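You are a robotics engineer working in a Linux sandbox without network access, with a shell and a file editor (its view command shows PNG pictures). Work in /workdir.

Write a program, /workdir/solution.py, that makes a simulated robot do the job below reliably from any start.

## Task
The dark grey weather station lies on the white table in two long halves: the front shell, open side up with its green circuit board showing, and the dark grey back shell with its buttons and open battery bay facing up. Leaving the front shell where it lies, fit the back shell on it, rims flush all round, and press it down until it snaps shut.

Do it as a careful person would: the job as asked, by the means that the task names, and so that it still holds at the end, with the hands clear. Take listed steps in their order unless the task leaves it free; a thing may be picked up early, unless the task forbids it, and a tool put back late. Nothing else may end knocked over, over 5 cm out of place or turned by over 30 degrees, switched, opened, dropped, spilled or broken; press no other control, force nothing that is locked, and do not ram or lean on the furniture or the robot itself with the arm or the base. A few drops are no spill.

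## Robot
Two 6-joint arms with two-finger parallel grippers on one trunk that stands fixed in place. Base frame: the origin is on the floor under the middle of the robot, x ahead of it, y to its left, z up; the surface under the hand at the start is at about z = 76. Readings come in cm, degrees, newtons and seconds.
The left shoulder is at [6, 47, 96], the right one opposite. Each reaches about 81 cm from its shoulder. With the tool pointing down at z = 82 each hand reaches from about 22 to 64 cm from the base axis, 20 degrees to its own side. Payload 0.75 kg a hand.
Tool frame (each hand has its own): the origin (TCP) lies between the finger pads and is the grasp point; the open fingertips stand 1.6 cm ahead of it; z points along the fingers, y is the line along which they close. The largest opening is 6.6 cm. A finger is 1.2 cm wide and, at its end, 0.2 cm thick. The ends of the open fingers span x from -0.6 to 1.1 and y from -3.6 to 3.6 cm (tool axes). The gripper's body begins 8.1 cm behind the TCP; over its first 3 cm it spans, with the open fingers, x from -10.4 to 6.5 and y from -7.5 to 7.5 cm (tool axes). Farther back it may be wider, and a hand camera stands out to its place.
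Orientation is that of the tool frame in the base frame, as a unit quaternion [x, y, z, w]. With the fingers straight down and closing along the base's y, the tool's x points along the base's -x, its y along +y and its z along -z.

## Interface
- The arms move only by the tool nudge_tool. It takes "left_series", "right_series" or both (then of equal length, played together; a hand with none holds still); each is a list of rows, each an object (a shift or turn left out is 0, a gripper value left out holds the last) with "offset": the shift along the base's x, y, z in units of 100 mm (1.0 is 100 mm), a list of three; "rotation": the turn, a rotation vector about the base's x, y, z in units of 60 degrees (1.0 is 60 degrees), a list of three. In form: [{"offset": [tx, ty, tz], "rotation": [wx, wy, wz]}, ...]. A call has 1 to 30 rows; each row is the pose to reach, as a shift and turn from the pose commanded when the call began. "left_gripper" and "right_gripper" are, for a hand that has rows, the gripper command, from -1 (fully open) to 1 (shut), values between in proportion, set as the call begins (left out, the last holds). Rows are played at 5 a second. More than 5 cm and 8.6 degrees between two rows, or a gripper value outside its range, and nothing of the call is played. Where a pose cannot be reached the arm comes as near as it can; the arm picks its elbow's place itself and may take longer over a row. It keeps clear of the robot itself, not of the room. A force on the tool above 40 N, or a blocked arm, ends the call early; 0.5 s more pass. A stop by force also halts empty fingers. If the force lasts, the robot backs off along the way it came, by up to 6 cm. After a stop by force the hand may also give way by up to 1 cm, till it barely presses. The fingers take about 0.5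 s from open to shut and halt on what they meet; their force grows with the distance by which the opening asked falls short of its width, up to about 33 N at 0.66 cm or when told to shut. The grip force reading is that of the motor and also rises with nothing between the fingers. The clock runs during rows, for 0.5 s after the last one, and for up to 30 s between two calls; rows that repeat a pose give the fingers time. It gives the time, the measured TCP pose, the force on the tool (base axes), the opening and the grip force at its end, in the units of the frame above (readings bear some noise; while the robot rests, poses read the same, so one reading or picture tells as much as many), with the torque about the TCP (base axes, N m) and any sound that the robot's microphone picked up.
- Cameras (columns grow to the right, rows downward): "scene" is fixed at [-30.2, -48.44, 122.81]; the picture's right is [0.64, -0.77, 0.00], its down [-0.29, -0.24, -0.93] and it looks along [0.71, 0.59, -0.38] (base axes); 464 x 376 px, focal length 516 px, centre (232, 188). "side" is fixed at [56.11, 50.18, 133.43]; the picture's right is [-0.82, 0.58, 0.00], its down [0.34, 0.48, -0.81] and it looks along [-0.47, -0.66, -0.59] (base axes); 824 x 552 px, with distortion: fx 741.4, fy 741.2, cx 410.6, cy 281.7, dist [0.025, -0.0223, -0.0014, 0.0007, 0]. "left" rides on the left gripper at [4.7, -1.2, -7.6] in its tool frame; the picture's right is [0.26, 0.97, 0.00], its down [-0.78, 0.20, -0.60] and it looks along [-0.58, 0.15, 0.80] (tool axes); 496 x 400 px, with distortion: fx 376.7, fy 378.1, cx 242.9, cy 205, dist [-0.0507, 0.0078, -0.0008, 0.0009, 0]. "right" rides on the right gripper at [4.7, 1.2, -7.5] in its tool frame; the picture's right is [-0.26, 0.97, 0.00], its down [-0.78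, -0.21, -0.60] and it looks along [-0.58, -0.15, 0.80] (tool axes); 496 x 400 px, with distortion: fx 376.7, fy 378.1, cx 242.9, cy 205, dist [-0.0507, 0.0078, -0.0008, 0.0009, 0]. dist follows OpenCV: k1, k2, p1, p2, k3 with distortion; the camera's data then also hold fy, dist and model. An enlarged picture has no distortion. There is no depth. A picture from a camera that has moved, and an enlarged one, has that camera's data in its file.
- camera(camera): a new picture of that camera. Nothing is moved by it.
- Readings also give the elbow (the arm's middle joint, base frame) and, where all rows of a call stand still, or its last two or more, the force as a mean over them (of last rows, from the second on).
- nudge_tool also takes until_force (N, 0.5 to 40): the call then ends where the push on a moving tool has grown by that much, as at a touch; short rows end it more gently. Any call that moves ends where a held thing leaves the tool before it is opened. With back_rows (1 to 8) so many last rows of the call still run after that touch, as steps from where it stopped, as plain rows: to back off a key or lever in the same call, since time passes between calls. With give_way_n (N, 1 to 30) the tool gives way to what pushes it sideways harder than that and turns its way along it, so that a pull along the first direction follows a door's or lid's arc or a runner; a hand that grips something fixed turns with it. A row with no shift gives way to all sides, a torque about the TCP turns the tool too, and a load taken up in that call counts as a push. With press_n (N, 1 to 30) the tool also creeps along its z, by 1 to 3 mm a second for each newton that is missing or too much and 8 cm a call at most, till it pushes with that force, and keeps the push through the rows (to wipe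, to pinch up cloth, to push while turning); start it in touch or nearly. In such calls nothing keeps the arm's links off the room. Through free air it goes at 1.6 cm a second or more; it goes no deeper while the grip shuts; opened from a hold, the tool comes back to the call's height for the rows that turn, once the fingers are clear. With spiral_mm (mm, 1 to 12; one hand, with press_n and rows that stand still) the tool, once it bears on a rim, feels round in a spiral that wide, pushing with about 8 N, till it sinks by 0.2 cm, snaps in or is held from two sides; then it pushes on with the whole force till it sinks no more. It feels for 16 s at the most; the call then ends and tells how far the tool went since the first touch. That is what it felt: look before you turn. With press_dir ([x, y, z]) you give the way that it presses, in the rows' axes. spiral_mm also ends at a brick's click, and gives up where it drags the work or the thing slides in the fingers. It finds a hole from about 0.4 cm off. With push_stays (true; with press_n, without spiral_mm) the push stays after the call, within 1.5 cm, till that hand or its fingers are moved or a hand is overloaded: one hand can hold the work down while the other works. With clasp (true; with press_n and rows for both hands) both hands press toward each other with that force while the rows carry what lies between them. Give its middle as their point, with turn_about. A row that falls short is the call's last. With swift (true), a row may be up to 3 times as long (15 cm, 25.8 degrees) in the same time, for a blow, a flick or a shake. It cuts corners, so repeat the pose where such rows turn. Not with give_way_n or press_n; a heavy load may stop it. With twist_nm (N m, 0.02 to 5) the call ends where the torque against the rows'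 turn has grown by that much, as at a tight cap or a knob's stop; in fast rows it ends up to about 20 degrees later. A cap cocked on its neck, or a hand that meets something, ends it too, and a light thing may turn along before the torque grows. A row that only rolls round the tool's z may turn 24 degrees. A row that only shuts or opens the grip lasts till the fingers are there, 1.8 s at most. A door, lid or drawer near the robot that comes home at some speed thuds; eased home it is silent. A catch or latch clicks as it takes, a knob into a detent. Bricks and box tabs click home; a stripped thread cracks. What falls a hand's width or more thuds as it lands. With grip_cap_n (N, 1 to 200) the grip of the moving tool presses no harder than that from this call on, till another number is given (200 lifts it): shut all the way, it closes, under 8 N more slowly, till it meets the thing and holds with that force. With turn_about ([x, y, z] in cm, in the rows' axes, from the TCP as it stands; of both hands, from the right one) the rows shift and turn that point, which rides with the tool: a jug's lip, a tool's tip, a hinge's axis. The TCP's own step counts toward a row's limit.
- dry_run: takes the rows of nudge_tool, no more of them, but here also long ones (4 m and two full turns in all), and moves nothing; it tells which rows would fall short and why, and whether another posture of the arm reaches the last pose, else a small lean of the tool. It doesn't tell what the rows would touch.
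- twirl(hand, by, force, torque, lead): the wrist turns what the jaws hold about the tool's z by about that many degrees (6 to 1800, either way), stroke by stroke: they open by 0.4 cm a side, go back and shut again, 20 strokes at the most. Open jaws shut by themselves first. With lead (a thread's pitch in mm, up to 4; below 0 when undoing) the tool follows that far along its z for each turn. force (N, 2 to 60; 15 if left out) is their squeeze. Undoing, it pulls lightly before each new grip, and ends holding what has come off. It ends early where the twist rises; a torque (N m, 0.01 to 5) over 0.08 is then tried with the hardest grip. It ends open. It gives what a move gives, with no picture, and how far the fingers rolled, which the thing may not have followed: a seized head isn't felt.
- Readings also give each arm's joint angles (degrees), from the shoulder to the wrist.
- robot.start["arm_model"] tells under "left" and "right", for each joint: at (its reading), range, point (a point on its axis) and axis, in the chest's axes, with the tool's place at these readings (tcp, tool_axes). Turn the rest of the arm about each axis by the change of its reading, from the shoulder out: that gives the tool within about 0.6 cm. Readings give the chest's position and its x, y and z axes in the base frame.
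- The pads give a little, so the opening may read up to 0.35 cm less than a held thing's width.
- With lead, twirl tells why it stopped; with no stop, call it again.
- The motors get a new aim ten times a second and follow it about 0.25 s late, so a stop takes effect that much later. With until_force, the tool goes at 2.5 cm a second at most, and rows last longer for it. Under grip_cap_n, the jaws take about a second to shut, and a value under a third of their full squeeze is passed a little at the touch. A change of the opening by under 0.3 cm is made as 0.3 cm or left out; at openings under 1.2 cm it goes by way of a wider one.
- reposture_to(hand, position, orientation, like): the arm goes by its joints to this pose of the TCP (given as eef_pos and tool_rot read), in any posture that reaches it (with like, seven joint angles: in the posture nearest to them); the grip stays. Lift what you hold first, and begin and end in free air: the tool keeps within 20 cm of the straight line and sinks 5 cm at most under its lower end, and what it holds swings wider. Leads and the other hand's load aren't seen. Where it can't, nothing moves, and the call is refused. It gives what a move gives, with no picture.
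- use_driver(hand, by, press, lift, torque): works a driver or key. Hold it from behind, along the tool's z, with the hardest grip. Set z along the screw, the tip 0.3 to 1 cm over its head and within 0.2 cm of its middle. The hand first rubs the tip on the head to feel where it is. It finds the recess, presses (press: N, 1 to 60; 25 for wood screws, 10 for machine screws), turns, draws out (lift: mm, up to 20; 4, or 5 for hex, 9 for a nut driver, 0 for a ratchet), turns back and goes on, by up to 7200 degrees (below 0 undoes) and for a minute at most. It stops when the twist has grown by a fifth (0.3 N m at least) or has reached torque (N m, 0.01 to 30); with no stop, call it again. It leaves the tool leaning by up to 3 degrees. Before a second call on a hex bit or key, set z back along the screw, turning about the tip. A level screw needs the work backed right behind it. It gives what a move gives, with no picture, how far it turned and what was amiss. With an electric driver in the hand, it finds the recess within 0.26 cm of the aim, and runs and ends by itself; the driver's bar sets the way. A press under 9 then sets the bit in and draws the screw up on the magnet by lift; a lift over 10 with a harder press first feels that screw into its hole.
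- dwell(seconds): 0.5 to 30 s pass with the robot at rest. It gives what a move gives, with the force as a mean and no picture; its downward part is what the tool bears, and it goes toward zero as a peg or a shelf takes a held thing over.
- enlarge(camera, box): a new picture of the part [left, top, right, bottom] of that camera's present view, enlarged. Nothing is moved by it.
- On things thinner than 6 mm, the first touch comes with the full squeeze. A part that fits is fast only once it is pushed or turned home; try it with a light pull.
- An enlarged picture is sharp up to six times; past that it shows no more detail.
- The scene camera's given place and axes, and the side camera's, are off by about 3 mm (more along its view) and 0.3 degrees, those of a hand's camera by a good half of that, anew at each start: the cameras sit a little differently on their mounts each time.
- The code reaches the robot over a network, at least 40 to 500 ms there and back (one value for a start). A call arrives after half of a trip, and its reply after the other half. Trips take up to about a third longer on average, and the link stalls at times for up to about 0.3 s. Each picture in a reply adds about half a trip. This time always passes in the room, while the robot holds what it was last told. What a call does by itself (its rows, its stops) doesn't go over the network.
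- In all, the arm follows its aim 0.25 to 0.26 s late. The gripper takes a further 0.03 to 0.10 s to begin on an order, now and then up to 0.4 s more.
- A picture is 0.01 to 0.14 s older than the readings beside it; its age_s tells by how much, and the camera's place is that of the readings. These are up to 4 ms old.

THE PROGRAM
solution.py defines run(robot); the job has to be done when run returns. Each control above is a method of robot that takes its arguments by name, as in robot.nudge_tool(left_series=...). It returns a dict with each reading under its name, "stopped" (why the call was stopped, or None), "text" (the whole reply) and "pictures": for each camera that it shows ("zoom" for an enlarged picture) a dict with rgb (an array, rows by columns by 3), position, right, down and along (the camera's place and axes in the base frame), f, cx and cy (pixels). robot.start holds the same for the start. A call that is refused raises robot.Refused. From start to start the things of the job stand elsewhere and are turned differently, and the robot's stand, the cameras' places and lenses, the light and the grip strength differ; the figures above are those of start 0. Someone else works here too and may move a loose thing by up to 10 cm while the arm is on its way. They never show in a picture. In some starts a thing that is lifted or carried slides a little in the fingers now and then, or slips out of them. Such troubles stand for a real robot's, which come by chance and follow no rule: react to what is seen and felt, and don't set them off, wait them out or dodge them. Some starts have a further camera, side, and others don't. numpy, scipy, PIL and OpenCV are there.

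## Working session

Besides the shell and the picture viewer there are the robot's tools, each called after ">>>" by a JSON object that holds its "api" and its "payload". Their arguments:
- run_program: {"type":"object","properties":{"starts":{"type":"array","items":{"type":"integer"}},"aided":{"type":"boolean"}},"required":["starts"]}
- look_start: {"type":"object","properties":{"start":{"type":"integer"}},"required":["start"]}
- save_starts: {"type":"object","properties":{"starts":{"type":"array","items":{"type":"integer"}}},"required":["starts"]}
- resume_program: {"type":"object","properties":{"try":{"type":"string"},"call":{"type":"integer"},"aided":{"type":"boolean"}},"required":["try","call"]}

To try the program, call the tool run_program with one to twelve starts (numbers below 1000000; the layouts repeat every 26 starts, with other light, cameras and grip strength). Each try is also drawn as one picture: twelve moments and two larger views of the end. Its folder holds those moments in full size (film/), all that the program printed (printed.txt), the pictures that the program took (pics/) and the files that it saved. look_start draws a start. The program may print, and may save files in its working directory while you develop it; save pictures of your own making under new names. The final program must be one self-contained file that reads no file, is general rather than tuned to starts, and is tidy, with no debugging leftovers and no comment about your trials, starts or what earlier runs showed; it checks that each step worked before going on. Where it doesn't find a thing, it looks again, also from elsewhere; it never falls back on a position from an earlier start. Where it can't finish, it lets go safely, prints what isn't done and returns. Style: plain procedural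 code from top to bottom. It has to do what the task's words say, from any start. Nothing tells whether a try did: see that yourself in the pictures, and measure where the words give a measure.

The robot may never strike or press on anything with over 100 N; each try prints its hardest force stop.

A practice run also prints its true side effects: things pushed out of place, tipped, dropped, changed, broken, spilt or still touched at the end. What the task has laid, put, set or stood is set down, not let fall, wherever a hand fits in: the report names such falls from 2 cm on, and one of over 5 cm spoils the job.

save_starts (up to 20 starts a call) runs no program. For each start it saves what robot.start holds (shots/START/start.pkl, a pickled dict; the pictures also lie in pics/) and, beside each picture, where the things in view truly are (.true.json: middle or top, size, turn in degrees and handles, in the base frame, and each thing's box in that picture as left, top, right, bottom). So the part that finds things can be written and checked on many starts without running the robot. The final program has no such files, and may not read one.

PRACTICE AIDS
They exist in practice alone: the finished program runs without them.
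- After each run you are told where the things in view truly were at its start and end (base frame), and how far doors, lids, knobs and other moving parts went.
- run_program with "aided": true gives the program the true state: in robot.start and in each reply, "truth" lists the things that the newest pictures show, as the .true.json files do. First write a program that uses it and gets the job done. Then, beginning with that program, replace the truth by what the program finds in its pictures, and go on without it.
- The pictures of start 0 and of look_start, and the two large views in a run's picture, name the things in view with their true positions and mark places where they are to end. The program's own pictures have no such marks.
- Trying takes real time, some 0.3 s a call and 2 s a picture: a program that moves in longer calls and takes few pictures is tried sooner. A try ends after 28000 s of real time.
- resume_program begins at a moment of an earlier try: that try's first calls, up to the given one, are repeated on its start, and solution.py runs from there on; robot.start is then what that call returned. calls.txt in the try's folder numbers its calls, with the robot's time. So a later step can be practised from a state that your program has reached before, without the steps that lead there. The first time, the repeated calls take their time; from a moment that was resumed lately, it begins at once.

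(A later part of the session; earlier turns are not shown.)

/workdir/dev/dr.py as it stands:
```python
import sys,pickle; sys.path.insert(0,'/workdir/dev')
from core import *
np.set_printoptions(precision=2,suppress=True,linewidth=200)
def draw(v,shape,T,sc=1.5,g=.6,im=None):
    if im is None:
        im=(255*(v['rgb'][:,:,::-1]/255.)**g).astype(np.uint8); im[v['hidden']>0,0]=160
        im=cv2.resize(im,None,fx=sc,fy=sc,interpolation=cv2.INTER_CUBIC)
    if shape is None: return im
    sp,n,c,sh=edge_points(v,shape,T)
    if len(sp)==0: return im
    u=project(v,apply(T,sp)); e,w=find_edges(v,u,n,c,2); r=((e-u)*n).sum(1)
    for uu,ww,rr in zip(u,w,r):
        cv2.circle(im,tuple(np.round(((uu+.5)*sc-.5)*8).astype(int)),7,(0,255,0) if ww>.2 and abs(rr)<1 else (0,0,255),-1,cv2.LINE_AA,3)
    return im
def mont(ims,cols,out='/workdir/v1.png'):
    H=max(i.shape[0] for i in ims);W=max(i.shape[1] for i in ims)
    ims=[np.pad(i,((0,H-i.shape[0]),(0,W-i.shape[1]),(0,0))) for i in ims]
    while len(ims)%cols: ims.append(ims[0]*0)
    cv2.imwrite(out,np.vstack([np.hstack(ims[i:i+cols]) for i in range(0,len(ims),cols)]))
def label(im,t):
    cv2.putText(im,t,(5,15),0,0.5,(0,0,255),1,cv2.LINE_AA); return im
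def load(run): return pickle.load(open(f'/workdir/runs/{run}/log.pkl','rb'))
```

```bash
cd /workdir/dev; cat build.sh; wc -l vision.py arms.py main.py; cat main.py
```

```text
#!/bin/sh
cd /workdir/dev; cat vision.py arms.py main.py > core.py
if [ "$1" = final ]; then grep -v '#D$' core.py > ../solution.py; else cp core.py ../solution.py; fi
python -c "import ast;ast.parse(open('/workdir/solution.py').read())"; python -m pyflakes ../solution.py 2>/dev/null; wc -l ../solution.py
  289 vision.py
  227 arms.py
  230 main.py
  746 total
# ---------------------------------------------------------------- the job

WATCH = frame(turn(z=180) @ DOWN, [15.7, 0, 20])
PINCH = np.array([-6.5, 0, 0.8])
NOSE_UP = turn(y=-9)
ENDS = np.array([[-11.7, 0, 0], [11.7, 0, 0]])


def choose_grip(left, back, front):
    """A pinch of the battery bay's side wall that leaves the elbow bent at both shells, leaning as little as it can."""
    for side, lean, bend in ((1, 25, 54), (1, 32, 54), (-1, 25, 54), (-1, 32, 52), (-1, 38, 46), (-1, 43, 36), (-1, 48, 15)):
        grip = grip_pose(lean, -6.3, 2.38 * side, 0.55)
        if min(elbow_bend(left, back @ grip), elbow_bend(left, raised(front, RIM) @ grip)) > bend:
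            note('_grip', side, lean)  #D
            return grip
    raise Setback("the shells are out of the left arm's reach")


def take_hold(left, back, front):
    """Pinch the back shell by the wall of its battery bay. Gives the pose in which it lies."""
    shapes = [BACK, STACK, MARKINGS]
    back = face(left, shapes, 'back', back, grip_pose(15, -14, 0, 0, 11))
    grip = choose_grip(left, back, front)
    back = approach(left, shapes, back, raised(grip, 4.5))
    back = approach(left, shapes, back, raised(grip, 2.2), (.4, .25, .5), opening=3.4)
    back = approach(left, shapes, back, grip, (.35, .3, .2), spread=0)
    set_fingers(left, 0)
    if not 1.5 < left['width'] < 1.9:
        raise Setback('the fingers have missed the wall of the battery bay')
    left['hold'] = inv(true_pose(left)) @ back
    return back


def droop(angle):
    """The held shell's move when its wide end sinks by this angle between the fingers."""
    return frame(turn(y=angle), PINCH - turn(y=angle) @ PINCH)


def see_held(left, right, front, expected, spread):
    """The held shell's pose in the front shell's axes as the right hand sees it, and that picture."""
    view = look(right)
    mark(view, 'hidden', fingers(left['width']), front @ expected @ inv(left['hold']), 4)
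    mark(view, 'dark', FRONT[:1], front, 3)
    guesses = [T @ droop(angle) for angle in (0, 6, 12) for T in around(front @ expected, spread)]
    seen, score, _ = locate(view, [BACK], guesses)
    note('held' if score < .8 else '_held', score, _, gap(expected, inv(front) @ seen))  #D
    if score < 0.65:
        seen = search(view, [BACK], guesses[0][2, 3])
    if seen is None:
        raise Setback('the held shell cannot be made out')
    sunk = gap(np.eye(4), inv(true_pose(left) @ left['hold']) @ seen)[4]
    note('_sunk', sunk)  #D
    if abs(sunk) > 3:
        left['hold'] = left['hold'] @ droop(sunk)
    if -left['hold'][2, 2] < np.cos(np.radians(55)):
        raise Setback('the back shell hangs too steeply in the fingers')
    return inv(front) @ seen, view


def hand_for(left, now, goal):
    """The left hand's pose that takes the held shell from now to goal, both in the front shell's axes."""
    return true_pose(left) @ left['hold'] @ inv(now) @ goal @ inv(left['hold'])


def carry(left, right, front):
    """Carry the shell low over the front shell, checking both on the way. Gives the front's pose and the shell's on it."""
    glide(left, raised(true_pose(left), 2.8), 0.6)
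    glide(left, hand_for(left, np.eye(4), frame(NOSE_UP, (0, 0, 1))), 0.8)
    now = inv(front) @ true_pose(left) @ left['hold']
    for x, spread in ((-19, 4), (-12, 2)):
        goal = frame(NOSE_UP, (x, 0, 3.8))
        for _ in range(5):
            if TEST.get('drop') == 'early': glide(left, moved(true_pose(left), gap(true_pose(left), hand_for(left, now, goal)) / 2), 1.5); drop(left)  #D
            glide(left, hand_for(left, now, goal), 1.5)
            if TEST.get('drop') == x: drop(left)  #D
            now, view = see_held(left, right, front, goal, spread)
            held = front @ now
            view['dark'][:] = 0
            mark(view, 'hidden', BACK[:1], held, 6)
            seen, score, _ = locate(view, [FRONT], around(front, 2))
            note('_leg', x, gap(goal, now), 'front', score, _, gap(front, seen))  #D
            if score < 0.7 or np.linalg.norm(gap(front, seen)[:3]) > 3.5:
                raise Setback('the front shell is no longer where it was')
            front, now = seen, inv(seen) @ held
            miss = gap(goal, now)
            if np.linalg.norm(miss[:2]) < spread and miss[2] > -1 and miss[4] < 4:
                break
        else:
            raise Setback('the back shell cannot be brought up to the front shell')
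    goal = frame(turn(y=-3), (0, 0, RIM + 2))
    if TEST.get('drop') == -5: glide(left, hand_for(left, now, frame(turn(y=-5), (-5, 0.5, 3.5))), 1.0); drop(left)  #D
    glide(left, hand_for(left, now, goal), 1.0)
    if TEST.get('drop') == 0: drop(left)  #D
    return front, see_held(left, right, front, goal, 2)[0]


def lay_on(left, right, front, now):
    """Line the shell up over the front shell by repeating one slow approach, and lower it till it nearly bears."""
    lags, likely_lag = [], left['lag'][(DETOUR < 0).astype(int), range(6)]
    for count in range(20):
        goal = frame(turn(y=-0.2), (0.08, 0, SEAT + (1.4 if count == 0 else 0.85)))
        goal = moved(goal, np.array(FORCE[0] if FORCE else [0] * 6))  #D
        aim = solve(left, as_read(left, hand_for(left, now, goal))) + (np.mean(lags[-4:], 0) if lags else likely_lag)
        ease_in(left, aim)
        lags.append(aim - solve(left, left['read']))
        now = see_held(left, right, front, goal, 1)[0]
        miss = np.abs(apply(now, ENDS) - apply(goal, ENDS))
        note('_cycle', count, gap(goal, now), miss)  #D
        if count > 0 and (miss < np.array([.045, .04, .2]) + 0.005 * count).all():
            break
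    else:
        raise Setback('the shells cannot be lined up')
    down = raised(now, SEAT + 0.5 - now[2, 3])
    way = solve(left, as_read(left, hand_for(left, now, down))) - solve(left, left['read'])
    play(left, [forward(left, aim + share * way)[0] for share in [*np.linspace(.1, 1, 10), 1]])
    note('_cyc', np.array([a[2][2] for a, k in LOG if a[0] == '_cycle'][-count - 1:]), 'bend', left['joints'][2])  #D
    note('_down', count, gap(frame(p=(0, 0, SEAT)), see_held(left, right, front, down, 0)[0])); FORCE[:1] = []  #D


def withdraw(left):
    """Open the fingers, rise and go aside."""
    left['hold'] = None
    if left['width'] < 3:
        set_fingers(left, 3.4)
    T = true_pose(left)
    if T[2, 3] < TABLE + 7:
        glide(left, raised(T, TABLE + 8.5 - T[2, 3]), 0.8)
    glide(left, frame(T[:3, :3], [T[0, 3], max(T[1, 3], 30), TABLE + 18]), 1.6, opening=6.6)


def check_laid(right, front):
    """Make sure that the back shell has come to lie on the front shell's rim. Gives its pose."""
    view = look(right)
    mark(view, 'dark', FRONT[:1], front, 3)
    seat = raised(front, SEAT)
    back, score, _ = locate(view, [BACK], around(seat, 1))
    note('_laid', score, gap(np.eye(4), inv(seat) @ back))  #D
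    if score < 0.6 or np.abs(apply(inv(seat) @ back, ENDS) - ENDS).max() > 0.35:
        raise Setback("the back shell does not lie flush on the front shell")
    return back


def press(right, back):
    """Press on the middle of the back shell, clear of its buttons, a little harder each time until it snaps."""
    touch = upright(back) @ frame(turn(z=180) @ DOWN, [0.4, 0, TOP + 1.56])
    glide(right, raised(touch, 3), 2.0, opening=0)
    glide(right, raised(touch, 0.3), 0.8)
    outward = touch[:2, 3] - right['points'][0, :2]
    way = np.r_[-0.2 * outward / np.linalg.norm(outward), -1]
    note('_touch', gap(touch, true_pose(right))[:3])  #D
    for newtons in (12, 18, 23, 27):
        play(right, [right['aim']] * 15, press_n=newtons, press_dir=(way / np.linalg.norm(way)).tolist())
        note('press' if 'snap' in right['sounds'] or newtons == 27 else '_press', newtons, gap(touch, true_pose(right))[:3])  #D
        if 'snap' in right['sounds']:
            break
    glide(right, frame(p=-9 * way) @ true_pose(right), 1.0)
    if 'snap' not in right['sounds']:
        raise Setback('the shells have not snapped under the press')


def set_down(left, spot):
    """Level the shell, if it is still held, and put it back on its spot on the table."""
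    if left['width'] < 1:
        return
    held = true_pose(left) @ left['hold']
    if np.linalg.norm(gap(held, spot)[:2]) > 3:
        for T in (upright(held), spot):
            glide(left, frame(T[:3, :3] @ NOSE_UP, [*T[:2, 3], TABLE + 4]) @ inv(left['hold']), 1.2)
    glide(left, raised(spot, -0.2) @ inv(left['hold']), 0.5)


def stand_back(right, front):
    """Lift the right hand off the shells and take it back to its viewpoint."""
    if true_pose(right)[2, 3] < TABLE + 10:
        glide(right, raised(true_pose(right), 6), 1.0)
    if front is not None:
        glide(right, front @ WATCH, 2.5, opening=6.6)


def insist(step, arm, *arguments):
    """Do a step that makes things safe, going on after a stop, as a stretched arm's friction can pass for a push."""
    for _ in range(4):
        try:
            step(arm, *arguments)
            return True
        except (Setback, arm['robot'].Refused) as trouble:
            print('Setback:', trouble)
    return False


FORCE = []  #D
TESTS = {}  #D
TEST = {}  #D
def drop(left): TEST.pop('drop'); set_fingers(left, 3.4); left['width'] = 0; raise Setback('forced drop')  #D
def run(robot):
    TEST.update(TESTS.get(tuple(robot.start['left_eef_pos'][:2]), {})); FORCE[:] = TEST.get('force', []); print(TEST)  #D
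    try: job(robot)  #D
    finally: dump()  #D
def job(robot):  #D
    left, right = new_arm(robot, 'left'), new_arm(robot, 'right')
    front = back = spot = None
    front_bare = True
    for _ in range(8):
        try:
            if front_bare:
                front = face(right, [FRONT], 'front', front, WATCH)
            if 'shift' in TEST: front = moved(front, np.array(TEST.pop('shift'), float)); glide(right, front @ WATCH)  #D
            back = take_hold(left, back, front)
            if front_bare:
                spot, front_bare = back, False
            front, now = carry(left, right, front)
            lay_on(left, right, front, now)
            back = raised(front, SEAT)
            hands_clear = insist(withdraw, left)
            if TEST.get('lays', 0) > _: check_laid(right, front); continue  #D
            if hands_clear:
                press(right, check_laid(right, front))
        except (Setback, robot.Refused) as trouble:
            print('Setback:', trouble)
            if left['hold'] is not None:
                front_bare = insist(set_down, left, spot) and left['width'] > 1
                back = true_pose(left) @ left['hold']
                back[2, 3] = TABLE + 0.5
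            hands_clear = insist(withdraw, left) and insist(stand_back, right, front)
        if 'snap' in left['sounds'] + right['sounds']:
            print('The back shell has snapped shut on the front shell.')
            return
        if not hands_clear:
            break
    print('Not done: the back shell has not snapped shut on the front shell.')
```

```bash
cd /workdir/dev; cat arms.py; cat vision.py
```

```text
# ---------------------------------------------------------------- moving the arms

def reading(reply, hand):
    return frame(Rotation.from_quat(reply[hand + '_tool_rot']).as_matrix(), reply[hand + '_eef_pos'])


def new_arm(robot, hand):
    start, model = robot.start, robot.start['arm_model'][hand]
    chest = frame(np.array(start['chest axes']).T, start['chest position'])
    axes = np.array(model['axis'])[JOINTS] @ chest[:3, :3].T
    view = view_of(start['pictures'][hand])
    mount = inv(reading(start, hand)) @ view['pose']
    arm = dict(robot=robot, hand=hand, side=1 if hand == 'left' else -1,
               at=np.array(model['at'])[JOINTS], range=np.array(model['range'])[JOINTS],
               points=apply(chest, np.array(model['point'])[JOINTS]), axes=axes / np.linalg.norm(axes, axis=1)[:, None],
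               tool=chest @ frame(Rotation.from_matrix(np.array(model['tool_axes']).T).as_matrix(), model['tcp']),
               aim=reading(start, hand), twist=np.eye(3), shift=np.zeros(3), lag=np.array([-SLACK, SLACK]) / 2,
               mount=mount, given_mount=mount, mount_score=0.8, aim_known=True, sounds='', hold=None)
    take_readings(arm, start)
    check_mount(arm, view)
    return arm


def take_readings(arm, reply):
    hand = arm['hand']
    arm.update(read=reading(reply, hand), joints=np.array(reply[hand + '_joint angles'])[JOINTS],
               width=reply[hand + '_grip_width'], sounds=arm['sounds'] + str(reply.get('heard') or ''))


def forward(arm, joints):
    """Tool pose at these joint angles, and its change per degree of each joint."""
    T, points, axes = np.eye(4), [], []
    for point, axis, angle in zip(arm['points'], arm['axes'], joints - arm['at']):
        points.append(apply(T, point))
        axes.append(T[:3, :3] @ axis)
        R = turn(*axis * angle)
        T = T @ frame(R, point - R @ point)
    T = T @ arm['tool']
    return T, np.r_[np.radians(np.cross(axes, T[:3, 3] - np.array(points))).T, np.array(axes).T]


def solve(arm, T, near=None):
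    """Joint angles for the tool pose T."""
    joints = arm['joints'] if near is None else near
    for _ in range(60):
        pose, J = forward(arm, joints)
        error = gap(pose, T)
        if np.abs(error).max() < 1e-3:
            return joints
        d = np.linalg.solve(J.T @ J + 1e-4 * np.eye(6), J.T @ error)
        joints = np.clip(joints + d * min(1, 15 / np.abs(d).max()), *arm['range'].T)
    raise Setback(f"a pose is out of the {arm['hand']} arm's reach")


def elbow_bend(arm, T):
    """How far the elbow is bent in the tool pose T; 0 if that is out of reach."""
    try:
        return solve(arm, as_read(arm, T))[2]
    except Setback:
        return 0


def true_pose(arm):
    return frame(arm['twist'] @ arm['read'][:3, :3], arm['read'][:3, 3] + arm['shift'])


def as_read(arm, T):
    return frame(arm['twist'].T @ T[:3, :3], T[:3, 3] - arm['shift'])


def play(arm, poses, opening=None, **options):
    """Command these poses as rows, with the fingers that far open (cm)."""
    hand = arm['hand']
    if opening is not None:
        options[hand + '_gripper'] = 1 - opening / 3.3
    for first in range(0, len(poses), 30):
        part = poses[first:first + 30]
        rows = [dict(offset=(d[:3] / 10).tolist(), rotation=(d[3:] / 60).tolist())
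                for d in (gap(arm['aim'], T) for T in part)]
        reply = arm['robot'].nudge_tool(**{hand + '_series': rows}, **options)
        take_readings(arm, reply)
        arm['aim'] = arm['read'].copy() if reply['stopped'] else part[-1]
        if reply['stopped'] or 'press_n' in options:
            arm['aim_known'] = False
        note('_play', hand, part, opening, {k: v for k, v in reply.items() if k != 'pictures'})  #D
        if reply.get('heard'): note('heard', hand, reply['heard'])  #D
        if reply['stopped']:
            raise Setback(reply['stopped'])
    if arm['hold'] is not None and arm['width'] < 1:
        raise Setback('the back shell has slipped out of the fingers')


def glide(arm, T, pace=2.0, opening=None):
    """Bring the hand straight to T. Each joint's aim leads by the lag that it last showed in that direction."""
    d = gap(arm['read'], as_read(arm, T))
    count = int(np.ceil(max(np.linalg.norm(d[:3]) / pace, np.linalg.norm(d[3:]) / (2.2 * pace), 3)))
    path = [solve(arm, arm['read'])]
    for i in range(1, count + 1):
        path.append(solve(arm, moved(arm['read'], d * i / count), path[-1]))
    lead, aims = solve(arm, arm['aim']) - path[0], []
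    for before, after in zip(path, path[1:]):
        way = np.sign(after - before) * (np.abs(after - before) > 0.06 / count)
        lead = np.where(way == 0, lead, np.where(way > 0, arm['lag'][1], arm['lag'][0]))
        aims += [after + lead] if aims else [before + lead, after + lead]
    play(arm, in_steps(arm['aim'], [forward(arm, joints)[0] for joints in aims + aims[-1:]]), opening)
    side = (way > 0).astype(int)
    likely_aim = solve(arm, arm['read']) + arm['lag'][side, range(6)]
    if arm['aim_known']:
        arm['lag'] += (aims[-1] - likely_aim) * (way != 0) * np.where(side == np.array([[0], [1]]), 0.7, 0.4)
    else:
        arm['aim'], arm['aim_known'] = forward(arm, likely_aim)[0], True
    note('_glide', arm['hand'], d, arm['lag'].copy(), gap(true_pose(arm), T))  #D


def in_steps(start, poses, pace=3.5):
    """These poses, with more in between where a step would be too long."""
    steps = []
    for before, after in zip([start] + poses, poses):
        d = gap(before, after)
        count = int(np.ceil(max(np.linalg.norm(d[:3]) / pace, np.linalg.norm(d[3:]) / (2.2 * pace), 1)))
        steps += [moved(before, d * i / count) for i in range(1, count + 1)]
    return steps


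def ease_in(arm, aim):
    """Rise, then come to these joint aims slowly, each joint always from the same side, so that its lag repeats."""
    rise = [solve(arm, arm['aim']) + share * np.minimum(DETOUR, 0) for share in (.6, 1, 1)]
    descent = [aim + share * DETOUR for share in (1, 1, *np.linspace(.9, 0, 10), 0)]
    play(arm, in_steps(arm['aim'], [forward(arm, joints)[0] for joints in rise + descent]))


def set_fingers(arm, opening):
    play(arm, [arm['aim']] * 5, opening)


def grip_pose(lean, x, y, z, back=0.0):
    """Tool pose leaning back from the x axis, with the fingertips' lower corner at x, y, z, drawn back by back."""
    R = turn(y=-lean) @ DOWN
    return frame(R, [x, y, z] - R @ [0.827, 0, 1.557 + back])


# ---------------------------------------------------------------- looking with the hands

def check_mount(arm, view):
    """Take the camera's place on the hand from where the fingertips show."""
    T, score, _ = fit(view, fingers(arm['width'], [FINGERTIP]), inv(arm['mount']), (14, 10, 6, 4, 3, 2, 2),
                      freedom=(.3, .3, .3, 1e-5, 1e-5, 1e-5))
    note('_mount', arm['hand'], score, inv(T)[:3, 3])  #D
    if score > arm['mount_score']:
        arm['mount'], arm['mount_score'] = inv(T), score


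def look(arm):
    reply = arm['robot'].camera(camera=arm['hand'])
    arm['sounds'] += str(reply.get('heard') or '')
    view = view_of(reply['pictures'][arm['hand']])
    hand = view['pose'] @ inv(arm['given_mount'])
    arm['read'][:3, :3], arm['shift'] = hand[:3, :3], hand[:3, 3] - arm['read'][:3, 3]
    if arm['width'] > 6.4 and arm['read'][2, 3] > TABLE + 9 and arm['mount_score'] < 0.9:
        check_mount(arm, view)
    view['pose'] = true_pose(arm) @ arm['mount']
    mark(view, 'hidden', fingers(arm['width']), true_pose(arm), 5)
    return view


def level(arm, T):
    """Take the tilt of a shell that lies flat as the hand's own error. Gives the shell's pose without it."""
    fix = Rotation.align_vectors([[0, 0, 1]], [T[:3, 2]])[0].as_matrix()
    arm['twist'] = fix @ arm['twist']
    tcp = true_pose(arm)[:3, 3]
    return frame(fix, tcp - fix @ tcp) @ T


def sightings(arm, shapes, last_seen):
    """Where a shell may lie: where it was, where the fixed cameras see it, where the hand sees it from several places."""
    yield last_seen
    for camera in ('side', 'scene'):
        if TEST.get('blind'): continue  #D
        if camera in arm['robot'].start['pictures']:
            if TEST.get('flip') and camera == 'side': yield search(view_of(arm['robot'].camera(camera=camera)['pictures'][camera]), shapes) @ frame(turn(z=180)); continue  #D
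            yield search(view_of(arm['robot'].camera(camera=camera)['pictures'][camera]), shapes)
    for x, y in ((38, 18), (38, 32), (44, 22), (34, 11), (28, 22)):
        glide(arm, frame(turn(y=15) @ DOWN, [x, y * arm['side'], TABLE + 27]), 2.5, opening=6.6)
        yield search(look(arm), shapes)


def face(arm, shapes, name, last_seen, offset):
    """Take the hand to a viewpoint at this offset from a shell. Gives the shell's pose as it is seen from there."""
    for T in sightings(arm, shapes, last_seen):
        for _ in range(4):
            if T is None or elbow_bend(arm, upright(T) @ offset) == 0:
                break
            glide(arm, upright(T) @ offset, 2.5, opening=6.6)
            view = look(arm)
            seen, score, shown = locate(view, shapes, around(upright(T), 2))
            T = seen if score > 0.72 and shown > 0.5 else search(view, shapes)
            note('face' if score < .8 or _ else '_face', name, score, shown, T is not None and gap(offset, inv(T) @ true_pose(arm)))  #D
            if T is not None:
                T = level(arm, T)
                miss = gap(offset, inv(T) @ true_pose(arm))
                if np.linalg.norm(miss[:3]) < 2.5 and abs(miss[5]) < 6:
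                    return T
    raise Setback(f'the {name} shell is not to be found within reach')


def approach(arm, shapes, T, offset, tolerance=(9, 9, 9), spread=1, **options):
    """Bring the hand to this offset from a shell at T, by sight and within tolerance. Gives the shell's pose.

    With no spread the shell has just been seen from near by, and a poor or contradicting picture is passed over."""
    for count in range(6):
        glide(arm, T @ offset, **{'pace': 1.0, **options})
        seen, score, _ = locate(look(arm), shapes, around(T, spread))
        note('_near', score, gap(T, seen))  #D
        shift, twist = np.linalg.norm(gap(T, seen).reshape(2, 3), axis=1)
        if score > 0.55 and shift < 0.6 + 2.4 * spread and twist < 2 + 8 * spread:
            T = level(arm, seen)
        elif spread:
            raise Setback('the shell is no longer where it was')
        miss = np.abs(gap(offset, inv(T) @ true_pose(arm))[:3])
        if (miss < tolerance).all():
            break
    note(' near' if score < .7 or count > 2 else '_near2', count, score, gap(offset, inv(T) @ true_pose(arm)))  #D
    if (miss > 2 * np.array(tolerance)).any():
        raise Setback('the hand does not come to its place')
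    return T


import cv2
import numpy as np
from scipy.spatial.transform import Rotation
import pickle, time  #D

TABLE = 76.0
DOWN = np.diag([-1.0, 1.0, -1.0])
JOINTS = [0, 1, 3, 4, 5, 6]
SLACK = np.array([0.2, 1.2, 0.35, 0.2, 0.4, 0.3])
DETOUR = np.array([0.9, -3.4, -1.5, 1.3, 1.5, 1.3])
RIM = 1.19
SEAT = 1.30
TOP = 1.91
inv = np.linalg.inv
LOG = []  #D
def note(*a, **k):  #D
    LOG.append((a, k))  #D
    if a and isinstance(a[0], str) and not a[0].startswith('_'): print(*[np.round(x, 2).tolist() if isinstance(x, (np.ndarray, float)) else x for x in a])  #D
def dump(): pickle.dump(LOG, open('log.pkl', 'wb'))  #D


class Setback(Exception):
    """A step did not work."""


# ---------------------------------------------------------------- geometry

def turn(x=0.0, y=0.0, z=0.0):
    return Rotation.from_rotvec([x, y, z], degrees=True).as_matrix()


def frame(R=np.eye(3), p=(0, 0, 0)):
    T = np.eye(4)
    T[:3, :3], T[:3, 3] = R, p
    return T


def apply(T, points):
    return np.asarray(points, float) @ T[:3, :3].T + T[:3, 3]


def gap(A, B):
    """Shift (cm) and turn (degrees) that lead from pose A to pose B."""
    return np.r_[B[:3, 3] - A[:3, 3], Rotation.from_matrix(B[:3, :3] @ A[:3, :3].T).as_rotvec(degrees=True)]


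def moved(T, d):
    """Pose T after the shift and turn d."""
    return frame(turn(*d[3:]) @ T[:3, :3], T[:3, 3] + d[:3])


def raised(T, height):
    return frame(p=(0, 0, height)) @ T


def upright(T):
    return frame(turn(z=np.degrees(np.arctan2(T[1, 0], T[0, 0]))), T[:3, 3])


# ---------------------------------------------------------------- shapes

def oblong(x0, x1, y0, y1, *heights):
    return np.array([[x, y, z] for z in heights for x in (x0, x1) for y in (y0, y1)], float)


def disc(x, y, r, *heights):
    return np.array([[x + r * np.cos(a), y + r * np.sin(a), z] for z in heights for a in np.arange(12) * np.pi / 6])


def outline(inset, z):
    a, b, t = np.radians([180, 157, 135, 114, 94]), np.radians([94, 70, 47, 24]), np.array([.8, .6, .4, .2, 0])
    half = np.r_[np.c_[-11.337 + .413 * np.cos(a), 2.495 + .413 * np.sin(a)],
                 np.c_[10.7 + .248 * np.cos(b), 3.97 + .248 * np.sin(b)],
                 np.c_[11.75 - .823 * t ** 2, 4.071 * t]]
    half = np.c_[half[:, 0] - inset * np.sign(half[:, 0]), half[:, 1] * (1 - inset / np.where(half[:, 0] < 0, 2.9, 4.2))]
    ring = np.r_[half, half[-2::-1] * [1, -1]]
    return np.c_[ring, np.full(len(ring), z)]


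SCREWS = [(x, side * y) for x, y in ((-10.83, 2.18), (-2.21, 2.70), (9.22, 2.81)) for side in (-1, 1)]
BACK = ([('outline', np.vstack([outline(0, 0)] + [outline(.51 * (1 - np.cos(a)), TOP - 1.11 * (1 - np.sin(a)))
                                                  for a in np.linspace(0, np.pi / 2, 5)])),
         ('dark', oblong(-9.82, -4.03, -1.546, 1.546, TOP)),
         ('light', oblong(6.08, 7.44, -1.51, 1.51, TOP)),
         ('dark', disc(8.21, 0, .395, TOP))]
        + [('slit', np.array([[-3.52 + .4 * i, y, TOP] for y in (-.9, .9)])) for i in range(4)]
        + [('slit', np.array([[-1.1 + .55 * i, y, TOP] for y in (-.55, .55)])) for i in range(6)]
        + [('dark', disc(x, y, .26, TOP)) for x, y in SCREWS]
        + [('light', disc(4.5, y, .425, 1.75, 1.82)) for y in (-1.8, -.6, .6, 1.8)])
MARKINGS = BACK[1:]
STACK = [('outline', np.r_[BACK[0][1], outline(0, -.75)])] + MARKINGS
FRONT = ([('outline', np.r_[outline(0, RIM), outline(0, .55)]),
          ('sunk', np.r_[oblong(-10.13, 7.23, -1.857, 1.857, .665), oblong(-10.28, 7.26, -1.97, 1.97, .27, .5)]),
          ('sunk', oblong(9.82, 11.11, -1.2, 1.2, .23, 1.075)),
          ('sunk', oblong(.1, 1.29, -2.3, -1.76, .69, 1.15))]
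         + [('sunk', disc(x, y, .29, 1.18)) for x, y in SCREWS])
WAIST = [[-1.566, .38, -2.4], [1.606, 1.956, -2.4], [1.606, 0, -2.4]]
FINGERTIP = np.array(WAIST + [[-.168, 0, 1.557], [.827, 0, 1.557], [.827, .178, 1.557]])
KNUCKLE = np.array(WAIST + [[2.1, 1.5, -3.4], [2.1, 5, -3.4], [-2.2, 1, -6], [2.1, 1, -6], [2.1, 5, -6], [-2.2, 5, -6]])


def fingers(width, parts=(FINGERTIP, KNUCKLE)):
    return [('finger', (part + [0, width / 2, 0]) * [1, side, 1]) for part in parts for side in (1, -1)]


# ---------------------------------------------------------------- fitting a shape to a picture

SHAKES = [frame(turn(*sign * np.array(angles)), sign * np.array(shift)) for sign in (1, -1) for angles, shift in
          (([0, 4, 0], [0, 0, .8]), ([0, 4, 0], [0, 0, -.8]), ([0, 0, 3], [0, .6, 0]), ([0, 0, 3], [0, -.6, 0]),
           ([0, 0, 0], [0, 0, 1.2]), ([0, 0, 0], [1, 0, 0]))]


def view_of(picture):
    axes = Rotation.from_matrix(np.array([picture['right'], picture['down'], picture['along']], float).T).as_matrix()
    gray = cv2.cvtColor(np.ascontiguousarray(picture['rgb']), cv2.COLOR_RGB2GRAY).astype(np.float32)
    return dict(pose=frame(axes, picture['position']), gray=cv2.GaussianBlur(gray, (0, 0), 0.7),
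                hidden=np.zeros(gray.shape, np.uint8), dark=np.zeros(gray.shape, np.uint8),
                dist=np.array(picture.get('dist', np.zeros(5)), float),
                rgb=picture['rgb'],  #D
                focal=np.array([picture['f'], picture.get('fy', picture['f'])]),
                centre=np.array([picture['cx'], picture['cy']]) - 0.5)


def project(view, points):
    depth = np.maximum(points[..., 2], 0.5)
    x, y = points[..., 0] / depth, points[..., 1] / depth
    k1, k2, p1, p2, k3 = view['dist']
    r2 = np.minimum(x * x + y * y, 1.5)
    k = 1 + r2 * (k1 + r2 * (k2 + r2 * k3))
    return np.stack([x * k + 2 * p1 * x * y + p2 * (r2 + 2 * x * x),
                     y * k + p1 * (r2 + 2 * y * y) + 2 * p2 * x * y], -1) * view['focal'] + view['centre']


def sample(image, pixels, outside=0):
    return cv2.remap(image, pixels.astype(np.float32), None, cv2.INTER_LINEAR, borderValue=outside)


def mark(view, layer, shape, T, margin):
    """Mark where a shape in pose T hides things ('hidden') or is a dark ground that shows no outline ('dark')."""
    for _, points in shape:
        pixels = project(view, apply(inv(view['pose']) @ T, points))
        hull = cv2.convexHull(np.clip(pixels, -5000, 5000).astype(np.int32))
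        cv2.fillConvexPoly(view[layer], hull, 255)
        cv2.polylines(view[layer], [hull], True, 255, 2 * margin)


def edge_points(view, shape, T):
    """Points on the edges that the shape shows in pose T, their normals in the picture and their contrast."""
    eye, rows = inv(T)[:3, 3], []
    for kind, points in shape:
        pixels = project(view, apply(T, points))
        a = np.array([0]) if kind == 'slit' else cv2.convexHull(pixels.astype(np.float32), returnPoints=False).ravel()
        b = np.array([1]) if kind == 'slit' else np.roll(a, -1)
        along = pixels[b] - pixels[a]
        length = np.hypot(*along.T) + 1e-9
        ends = np.r_[0, np.cumsum(length)]
        count = int(np.clip(ends[-1] / 4, 2, 400))
        at = (np.arange(count) + .5) * ends[-1] / count
        side = np.searchsorted(ends, at) - 1
        share = ((at - ends[side]) / length[side])[:, None]
        spots = points[a[side]] * (1 - share) + points[b[side]] * share
        normals = along[side, ::-1] * [1, -1] / length[side, None]
        row = np.c_[spots, normals, np.full(count, {'light': -1, 'sunk': -1, 'slit': 0}.get(kind, 1))]
        if kind == 'outline':
            row = row[sample(view['dark'], project(view, apply(T, spots))[None])[0] == 0]
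        elif kind == 'finger':
            row = row[spots[:, 2] > -1.5]
        elif kind != 'sunk':
            row = row[eye[2] - spots[:, 2] > 0.2 * np.linalg.norm(eye - spots, axis=1)]
        else:
            x, y, _ = (spots + (RIM + .2 - spots[:, 2:]) / (eye[2] - spots[:, 2:]) * (eye - spots)).T
            row = row[(np.abs(y) < 3.4 + 0.062 * x) & (np.abs(x) < 11.4)]
        rows.append(row)
    rows = np.vstack(rows)
    if len(rows) == 0:
        return [], [], [], 0
    pixels = project(view, apply(T, rows[:, :3]))
    inside = (pixels > 4).all(1) & (pixels < np.array(view['gray'].shape[::-1]) - 5).all(1)
    shown = inside & (sample(view['hidden'], pixels[None])[0] == 0)
    return rows[shown, :3], rows[shown, 3:5], rows[shown, 5:], shown.mean()


def find_edges(view, pixels, normals, contrast, reach):
    """The nearest fitting edge along each normal, and how clear it is."""
    steps = np.arange(-2 * reach - 2, 2 * reach + 3) / 2
    line = pixels[:, None] + steps[:, None] * normals[:, None]
    gray = sum(sample(view['gray'], line + k * normals[:, None, ::-1] * [1, -1], np.nan) for k in (-1, 0, 1)) / 3
    slope = np.nan_to_num(np.where(contrast == 0, gray[:, 4:] + gray[:, :-4] - 2 * gray[:, 2:-2],
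                                   (gray[:, 3:-1] - gray[:, 1:-3]) * contrast))
    before, here, after, steps = slope[:, :-2], slope[:, 1:-1], slope[:, 2:], steps[3:-3]
    merit = (here >= after) * (here > before) * np.sqrt(np.maximum(here, 0)) * np.exp(-0.5 * (steps / reach) ** 2)
    best = np.arange(len(merit)), merit.argmax(1)
    shift = steps[best[1]] + 0.25 * (before - after)[best] / np.minimum((before - 2 * here + after)[best], -1e-6)
    weight = (merit[best] > 0) * np.clip((here[best] - 2) / 8, 0, 1)
    return pixels + np.where(weight > 0, shift, 0)[:, None] * normals, weight


def fit(view, shape, T, reaches, freedom=(1, 1, 1, .05, .05, .05)):
    """Pull the pose T (camera axes) onto the picture's edges. Gives the pose, the share of edges met and the share in view."""
    for reach in reaches:
        spots, normals, contrast, shown = edge_points(view, shape, T)
        if len(spots) < 20:
            return T, 0.0, 0.0
        edges, weight = find_edges(view, project(view, apply(T, spots)), normals, contrast, reach)
        for tolerance, power in ((.5, 1), (.5, 1), (.2, 1), (.2, 2)):
            points, scaled = apply(T, spots), normals * view['focal']
            miss = ((edges - project(view, points)) * normals).sum(1)
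            pull = np.c_[scaled, -(scaled * points[:, :2]).sum(1) / points[:, 2]] / points[:, 2:] @ T[:3, :3]
            J = np.c_[pull, np.cross(spots, pull)]
            trust = weight / (1 + (miss / (reach * tolerance)) ** 2) ** power
            d = np.linalg.solve(J.T * trust @ J + np.diag((reach / np.array(freedom)) ** 2), J.T @ (trust * miss))
            T = T @ frame(turn(*np.degrees(d[3:])), d[:3])
    miss = ((edges - project(view, apply(T, spots))) * normals).sum(1)
    return T, np.mean((weight > 0.2) & (np.abs(miss) < 1)), shown


def around(T, spread):
    offsets = [(x, y, 0) for x in range(-spread, spread + 1) for y in range(-spread, spread + 1)]
    return [T @ frame(p=offset) for offset in sorted(offsets, key=np.linalg.norm)]


def best_fit(view, shape, starts, best):
    """The best of the fits from these starting poses (camera axes), if it beats the best so far."""
    for start in starts:
        if best[1] > 0.9:
            break
        scale = view['focal'][0] / max(start[2, 3], 5)
        found = fit(view, shape, start, [max(2, round(scale * cm)) for cm in (1.1, .8, .5, .3)] + [3, 2])
        if found[1] > best[1] and found[2] > 0.2:
            best = found
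    return best


def locate(view, shapes, guesses, shakes=3):
    """The pose that fits best near these guesses, the share of its edges met and the share in view.

    The shapes are tried in their order until one fits well; a poor fit is shaken to get it off false edges."""
    starts, fits = [inv(view['pose']) @ guess for guess in guesses], []
    for shape in shapes:
        best = best_fit(view, shape, starts, (starts[0], 0, 0))
        for _ in range(shakes):
            before = best[1]
            if before > 0.35:
                best = best_fit(view, shape, [best[0] @ shake for shake in SHAKES], best)
            if best[1] < before + 0.03:
                break
        fits.append(fit(view, shape, best[0], (3, 2, 2)))
        note('_fit', view, shape, *fits[-1], guesses)  #D
        if fits[-1][1] > 0.85:
            break
    T, score, shown = max(fits, key=lambda found: found[1])
    return view['pose'] @ T, score, shown


def dark_patches(view, height):
    """Poses at this height in which a shell's outline covers a dark patch with light table around it."""
    x, y = np.mgrid[10:80:.5, -60:60:.5]
    points = apply(inv(view['pose']), np.dstack([x, y, np.full(x.shape, height + 1)]))
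    pixels = project(view, points)
    gray = sample(view['gray'], pixels, np.nan)
    gray[(points[..., 2] < 3) | (sample(view['hidden'], pixels) > 0)] = np.nan
    if np.isfinite(gray).sum() < 500:
        return []
    dark = np.nan_to_num(np.clip(3 - 5 * gray / np.nanpercentile(gray, 90), -1, 1)).astype(np.float32)
    angles, merit, poses = range(0, 360, 6), [], []
    for angle in angles:
        corners = np.round(apply(frame(turn(z=angle)), outline(0, 0))[:, 1::-1] * 2 + 32).astype(np.int32)
        inside = cv2.fillConvexPoly(np.zeros((65, 65), np.float32), corners, 1)
        ring = cv2.dilate(inside, np.ones((11, 11))) - cv2.dilate(inside, np.ones((3, 3)))
        merit.append(cv2.filter2D(dark, -1, inside / inside.sum() - ring / ring.sum(), borderType=cv2.BORDER_CONSTANT))
    merit = np.array(merit)
    for _ in range(3):
        k, i, j = np.unravel_index(merit.argmax(), merit.shape)
        if merit[k, i, j] > 0.6:
            poses += [frame(turn(z=angles[k] + flip), [x[i, j], y[i, j], height]) for flip in (0, 180)]
        merit[:, np.hypot(x - x[i, j], y - y[i, j]) < 8] = 0
    return poses


def search(view, shapes, height=TABLE):
    """The pose of the shell wherever its outline lies in the picture, or None."""
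    best, best_score = None, 0.76
    for guess in dark_patches(view, height):
        T, score, shown = locate(view, [shape for shape in shapes if shape is not MARKINGS], around(guess, 1), shakes=0)
        if score > best_score and shown > 0.35 and abs(T[2, 3] - height) < 4.5 and T[2, 2] > 0.95:
            best, best_score = T, score
    return best
```

```bash
cd /workdir/dev; cat lv.py; cat ly.py; cat ../runs/036_start11/printed.txt | head -120; python ly.py 036
```

```text
from dr import *
# lv.py run:lay ... : down and laid pictures with the front's outline (red) and fitted back (green)
ims=[]
for arg in sys.argv[1:]:
    run,n=arg.split(':'); n=int(n); c=0; last=None; picks=[]
    for a,k in load(run):
        if a[0]=='_fit':
            last=a
            if len(a[2])==10 and c<n: f=a
        if a[0] in('down','_down'):
            c+=1
            if c==n: picks.append(last)
        if a[0] in('laid','_laid') and c==n: picks.append(last)
    for p in picks:
        sc=2; v=dict(p[1]); v['hidden']=v['hidden']*0; im=draw(v,None,None,sc)
        for T,sh,col in((f[3],FRONT[0][1],(0,0,255)),(p[3],BACK[0][1],(0,255,0))):
            u=(project(v,apply(T,sh))+.5)*sc-.5
            h=cv2.convexHull(u.astype(np.float32))[:,0]
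            for a,b in zip(h,np.roll(h,1,0)):
                for t in np.arange(0,1,20/max(np.linalg.norm(a-b),20)): cv2.circle(im,tuple(np.round((a*(1-t)+b*t)*8).astype(int)),8,col,-1,cv2.LINE_AA,3)
        lo=np.maximum(u.min(0)-30,0).astype(int); hi=(u.max(0)+20).astype(int)
        ims.append(label(im[lo[1]:hi[1],lo[0]:hi[0]].copy(),f'{arg} {p[4]:.2f}'))
mont(ims,len(ims))
from dr import *
import glob
for r in sys.argv[1:]:
  for d in sorted(glob.glob(f'/workdir/runs/{r}*')):
    print(d.split('/')[-1]); new=False; s=''
    for a,k in pickle.load(open(d+'/log.pkl','rb')):
        if a[0]=='_cyc': s=f'  n={len(a[1])} lo={a[1][1:].min():.2f}'
        if a[0]=='_down': s+=' down '+' '.join('%5.2f'%x for x in a[2])
        if a[0]=='_laid': s+=' | laid '+' '.join('%5.2f'%x for x in a[2]); new=True
        if a[0]=='_leg' and new: print(s,'| front',' '.join('%5.2f'%x for x in a[6][[0,1,5]])); new=False
    print(s)
{'lays': 5}
Setback: the back shell is not to be found within reach
 near 4 0.93 [-0.12, -0.08, -0.48, -0.53, 0.53, 0.41]
held 0.78 0.74 [-0.32, 0.72, -0.49, 0.06, 9.48, 1.14]
held 0.79 0.77 [-0.08, -0.06, -0.21, -0.47, 0.55, -0.29]
held 0.8 0.86 [-0.08, -0.54, -0.3, -1.18, -0.17, 0.43]
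 near 3 0.89 [-0.01, -0.03, -0.09, 0.07, -0.09, 0.27]
held 0.77 0.72 [-0.37, 1.07, -0.11, 1.01, 5.77, 1.73]
held 0.8 0.68 [-0.44, 0.68, 0.45, -0.16, 1.29, 1.24]
press 27 [-0.11, -0.03, -0.56]
Setback: the shells have not snapped under the press
held 0.79 0.82 [0.0, -0.1, -0.18, -0.46, 0.29, 0.91]
press 27 [-0.1, -0.1, 0.23]
Setback: the shells have not snapped under the press
held 0.79 0.77 [-0.35, 0.95, 0.23, 0.14, 5.5, 1.85]
Setback: the back shell hangs too steeply in the fingers
Not done: the back shell has not snapped shut on the front shell.
036_start0
  n=4 lo=0.04 down -0.08  0.15  0.35  0.06  0.09  0.22 | laid -0.03  0.08  0.03 -0.09  0.04 -0.04 | front  0.04  0.05 -0.62
  n=10 lo=-0.10 down  0.02  0.02  0.50 -0.57  0.06  0.14 | laid  0.04  0.01  0.07 -0.31  0.10  0.16 | front -0.18  0.05  0.60
  n=5 lo=-0.06 down -0.08 -0.04  0.45 -0.03  0.14 -0.02 | laid -0.02 -0.02  0.11  0.26  0.04 -0.08 | front -0.16  0.33 -0.51
  n=4 lo=-0.11 down -0.05 -0.04  0.46  0.10  0.27  0.01 | laid  0.01 -0.03  0.09  0.51  0.10  0.08 | front -0.14  0.27 -0.33
  n=9 lo=-0.34 down  0.00  0.03  0.62 -0.40 -0.07  0.03 | laid  0.10 -0.00  0.09  0.12 -0.05  0.10 | front -0.38  0.18  0.08
  n=6 lo=-0.05 down  0.06 -0.04  0.54  0.20 -0.15 -0.11 | laid  0.09 -0.01  0.09 -0.19 -0.07 -0.04
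036_start11
  n=5 lo=-0.25 down -0.01 -0.06  0.36 -0.32  0.03  0.13 | laid  0.08 -0.00  0.16  0.12 -0.11 -0.01 | front -0.35  0.33  0.82
  n=7 lo=-0.40 down  0.04 -0.01  0.46  0.05 -0.22  0.09 | laid  0.06 -0.03  0.13 -0.06 -0.08  0.00 | front  0.07 -0.01 -0.27
  n=7 lo=-0.36 down  0.02 -0.01  0.43 -0.34 -0.16 -0.06 | laid  0.09 -0.00  0.09 -0.28 -0.12 -0.20 | front  0.03  0.17 -0.10
  n=5 lo=-0.25 down  0.07  0.00  0.61  0.01 -0.25 -0.07 | laid  0.14 -0.00  0.13 -0.09 -0.21 -0.21 | front -0.19  0.18  0.65
  n=3 lo=0.07 down -0.03 -0.09  0.26  0.40 -0.14 -0.26 | laid -0.08 -0.08  0.07 -0.21  0.31 -0.17 | front  0.31  0.33  0.11
  n=4 lo=0.10 down -0.06 -0.03  0.30 -0.32  0.09 -0.03 | laid -0.02  0.03  0.17  0.54 -0.14 -0.20 | front  1.33  1.02  1.33
  n=4 lo=0.10 down -0.06 -0.03  0.30 -0.32  0.09 -0.03 | laid -0.02  0.03  0.17  0.54 -0.14 -0.20
036_start21
  n=3 lo=-0.00 down -0.03  0.03  0.41 -0.10 -0.31  0.10 | laid  0.05  0.02  0.06 -0.18  0.05  0.03 | front -0.06  1.58  0.76
  n=3 lo=0.01 down  0.01  0.01  0.61 -0.24 -0.03  0.08 | laid  0.03  0.02  0.05  0.24  0.04  0.05 | front  0.34 -0.04 -0.56
  n=5 lo=-0.43 down -0.01 -0.01  0.42 -0.30  0.03  0.03 | laid  0.05 -0.02  0.05  0.22 -0.01 -0.08 | front  0.18  0.16 -0.20
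  n=6 lo=-0.34 down -0.08 -0.01  0.30 -0.10  0.23  0.05 | laid  0.00  0.03  0.04 -0.12  0.08 -0.00 | front -0.15  0.28  1.15
  n=5 lo=-0.14 down -0.04 -0.04  0.30  0.10  0.09 -0.02 | laid -0.01 -0.10  0.06 -0.14  0.01  0.23 | front -0.01  0.17  0.04
  n=8 lo=-0.41 down  0.04  0.00  0.46  0.08  0.21  0.13 | laid  0.04  0.01  0.04  0.14  0.09  0.01
036_start24
  n=2 lo=0.12 down -0.04  0.05  0.51 -0.43 -0.13 -0.08 | laid  0.01  0.01  0.03 -0.17  0.26 -0.14 | front -0.09  0.05  0.32
  n=10 lo=-0.28 down  0.02 -0.04  0.48 -0.04 -0.12 -0.12 | laid  0.01 -0.04  0.03 -0.00  0.30 -0.07 | front -0.10  0.14 -0.18
  n=4 lo=-0.05 down -0.05  0.00  0.50 -0.05 -0.15  0.03 | laid -0.02  0.00  0.03 -0.21  0.26 -0.00 | front -0.19  0.09 -0.05
  n=4 lo=-0.14 down -0.04 -0.03  0.41  0.01  0.21 -0.11 | laid -0.00 -0.01  0.02 -0.11  0.34 -0.05 | front -0.04  0.20 -0.15
  n=11 lo=-0.41 down  0.05  0.05  0.50 -0.18 -0.22  0.18 | laid  0.04  0.05  0.03  0.01  0.27  0.20 | front -0.09  0.09 -0.27
  n=6 lo=-0.20 down  0.02  0.05  0.48 -0.08 -0.27 -0.20 | laid  0.00  0.04  0.02 -0.20  0.25 -0.02
036_start6
  n=4 lo=-0.04 down -0.04 -0.04  0.36  0.07 -0.05 -0.23 | laid  0.04 -0.04  0.11  0.33  0.02 -0.19 | front -0.39  0.23 -0.08
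  n=3 lo=-0.13 down  0.00 -0.05  0.53  0.07 -0.09 -0.25 | laid  0.03 -0.02  0.10  0.19  0.17 -0.01 | front -0.28  0.39 -0.38
  n=7 lo=-0.17 down  0.02 -0.06  0.43  0.45 -0.17 -0.44 | laid  0.12  0.00  0.14  0.28 -0.27 -0.14 | front -0.08  0.11 -0.50
  n=9 lo=-0.17 down -0.04  0.03  0.37  0.07  0.05  0.06 | laid  0.06  0.02  0.11  0.20 -0.22  0.07 | front -0.22  0.25  0.24
  n=3 lo=-0.15 down -0.05  0.01  0.50  0.13 -0.19 -0.13 | laid  0.01  0.01  0.13  0.18  0.01  0.01 | front -0.09  0.17 -0.06
  n=3 lo=-0.07 down -0.05  0.04  0.45 -0.03  0.16  0.01 | laid  0.06  0.04  0.13  0.48 -0.16  0.08
036_start7
  n=9 lo=-0.13 down -0.01  0.04  0.16  0.39  0.27 -0.07 | laid -0.02  0.00  0.10 -0.22  0.02  0.05 | front -0.29  0.41 -0.29
  n=5 lo=-0.22 down -0.02 -0.01  0.33  0.21  0.09 -0.22 | laid -0.16 -0.10  0.02  0.05  0.11 -0.14 | front -0.29  0.37  0.10
  n=6 lo=-0.14 down  0.00  0.04  0.38  0.11  0.17 -0.24 | laid -0.00 -0.01  0.06  0.14  0.17 -0.27 | front -0.17  0.08  0.35
  n=4 lo=0.03 down -0.09 -0.06  0.16 -0.05  0.17 -0.10 | laid -0.16 -0.08  0.02 -0.05  0.07 -0.04 | front -0.45  0.35 -0.22
  n=7 lo=-0.28 down -0.07 -0.02  0.28  0.32  0.03  0.01 | laid -0.14 -0.06  0.06  0.36  0.08 -0.07 | front -0.17  0.23  0.09
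  n=7 lo=-0.09 down  0.07 -0.09  0.39 -0.93 -0.23  0.39 | laid -0.15 -0.09  0.12 -0.20  0.14  0.04 | front -0.32  1.49  0.51
  n=5 lo=-0.25 down -0.07 -0.04  0.36 -0.19  0.09  0.02 | laid -0.19 -0.08  0.04  0.01 -0.10 -0.04 | front  0.30  1.11  0.12
  n=5 lo=-0.15 down -0.00 -0.06  0.36  0.28  0.03 -0.28 | laid -0.03 -0.07  0.06 -0.06  0.16 -0.19
```

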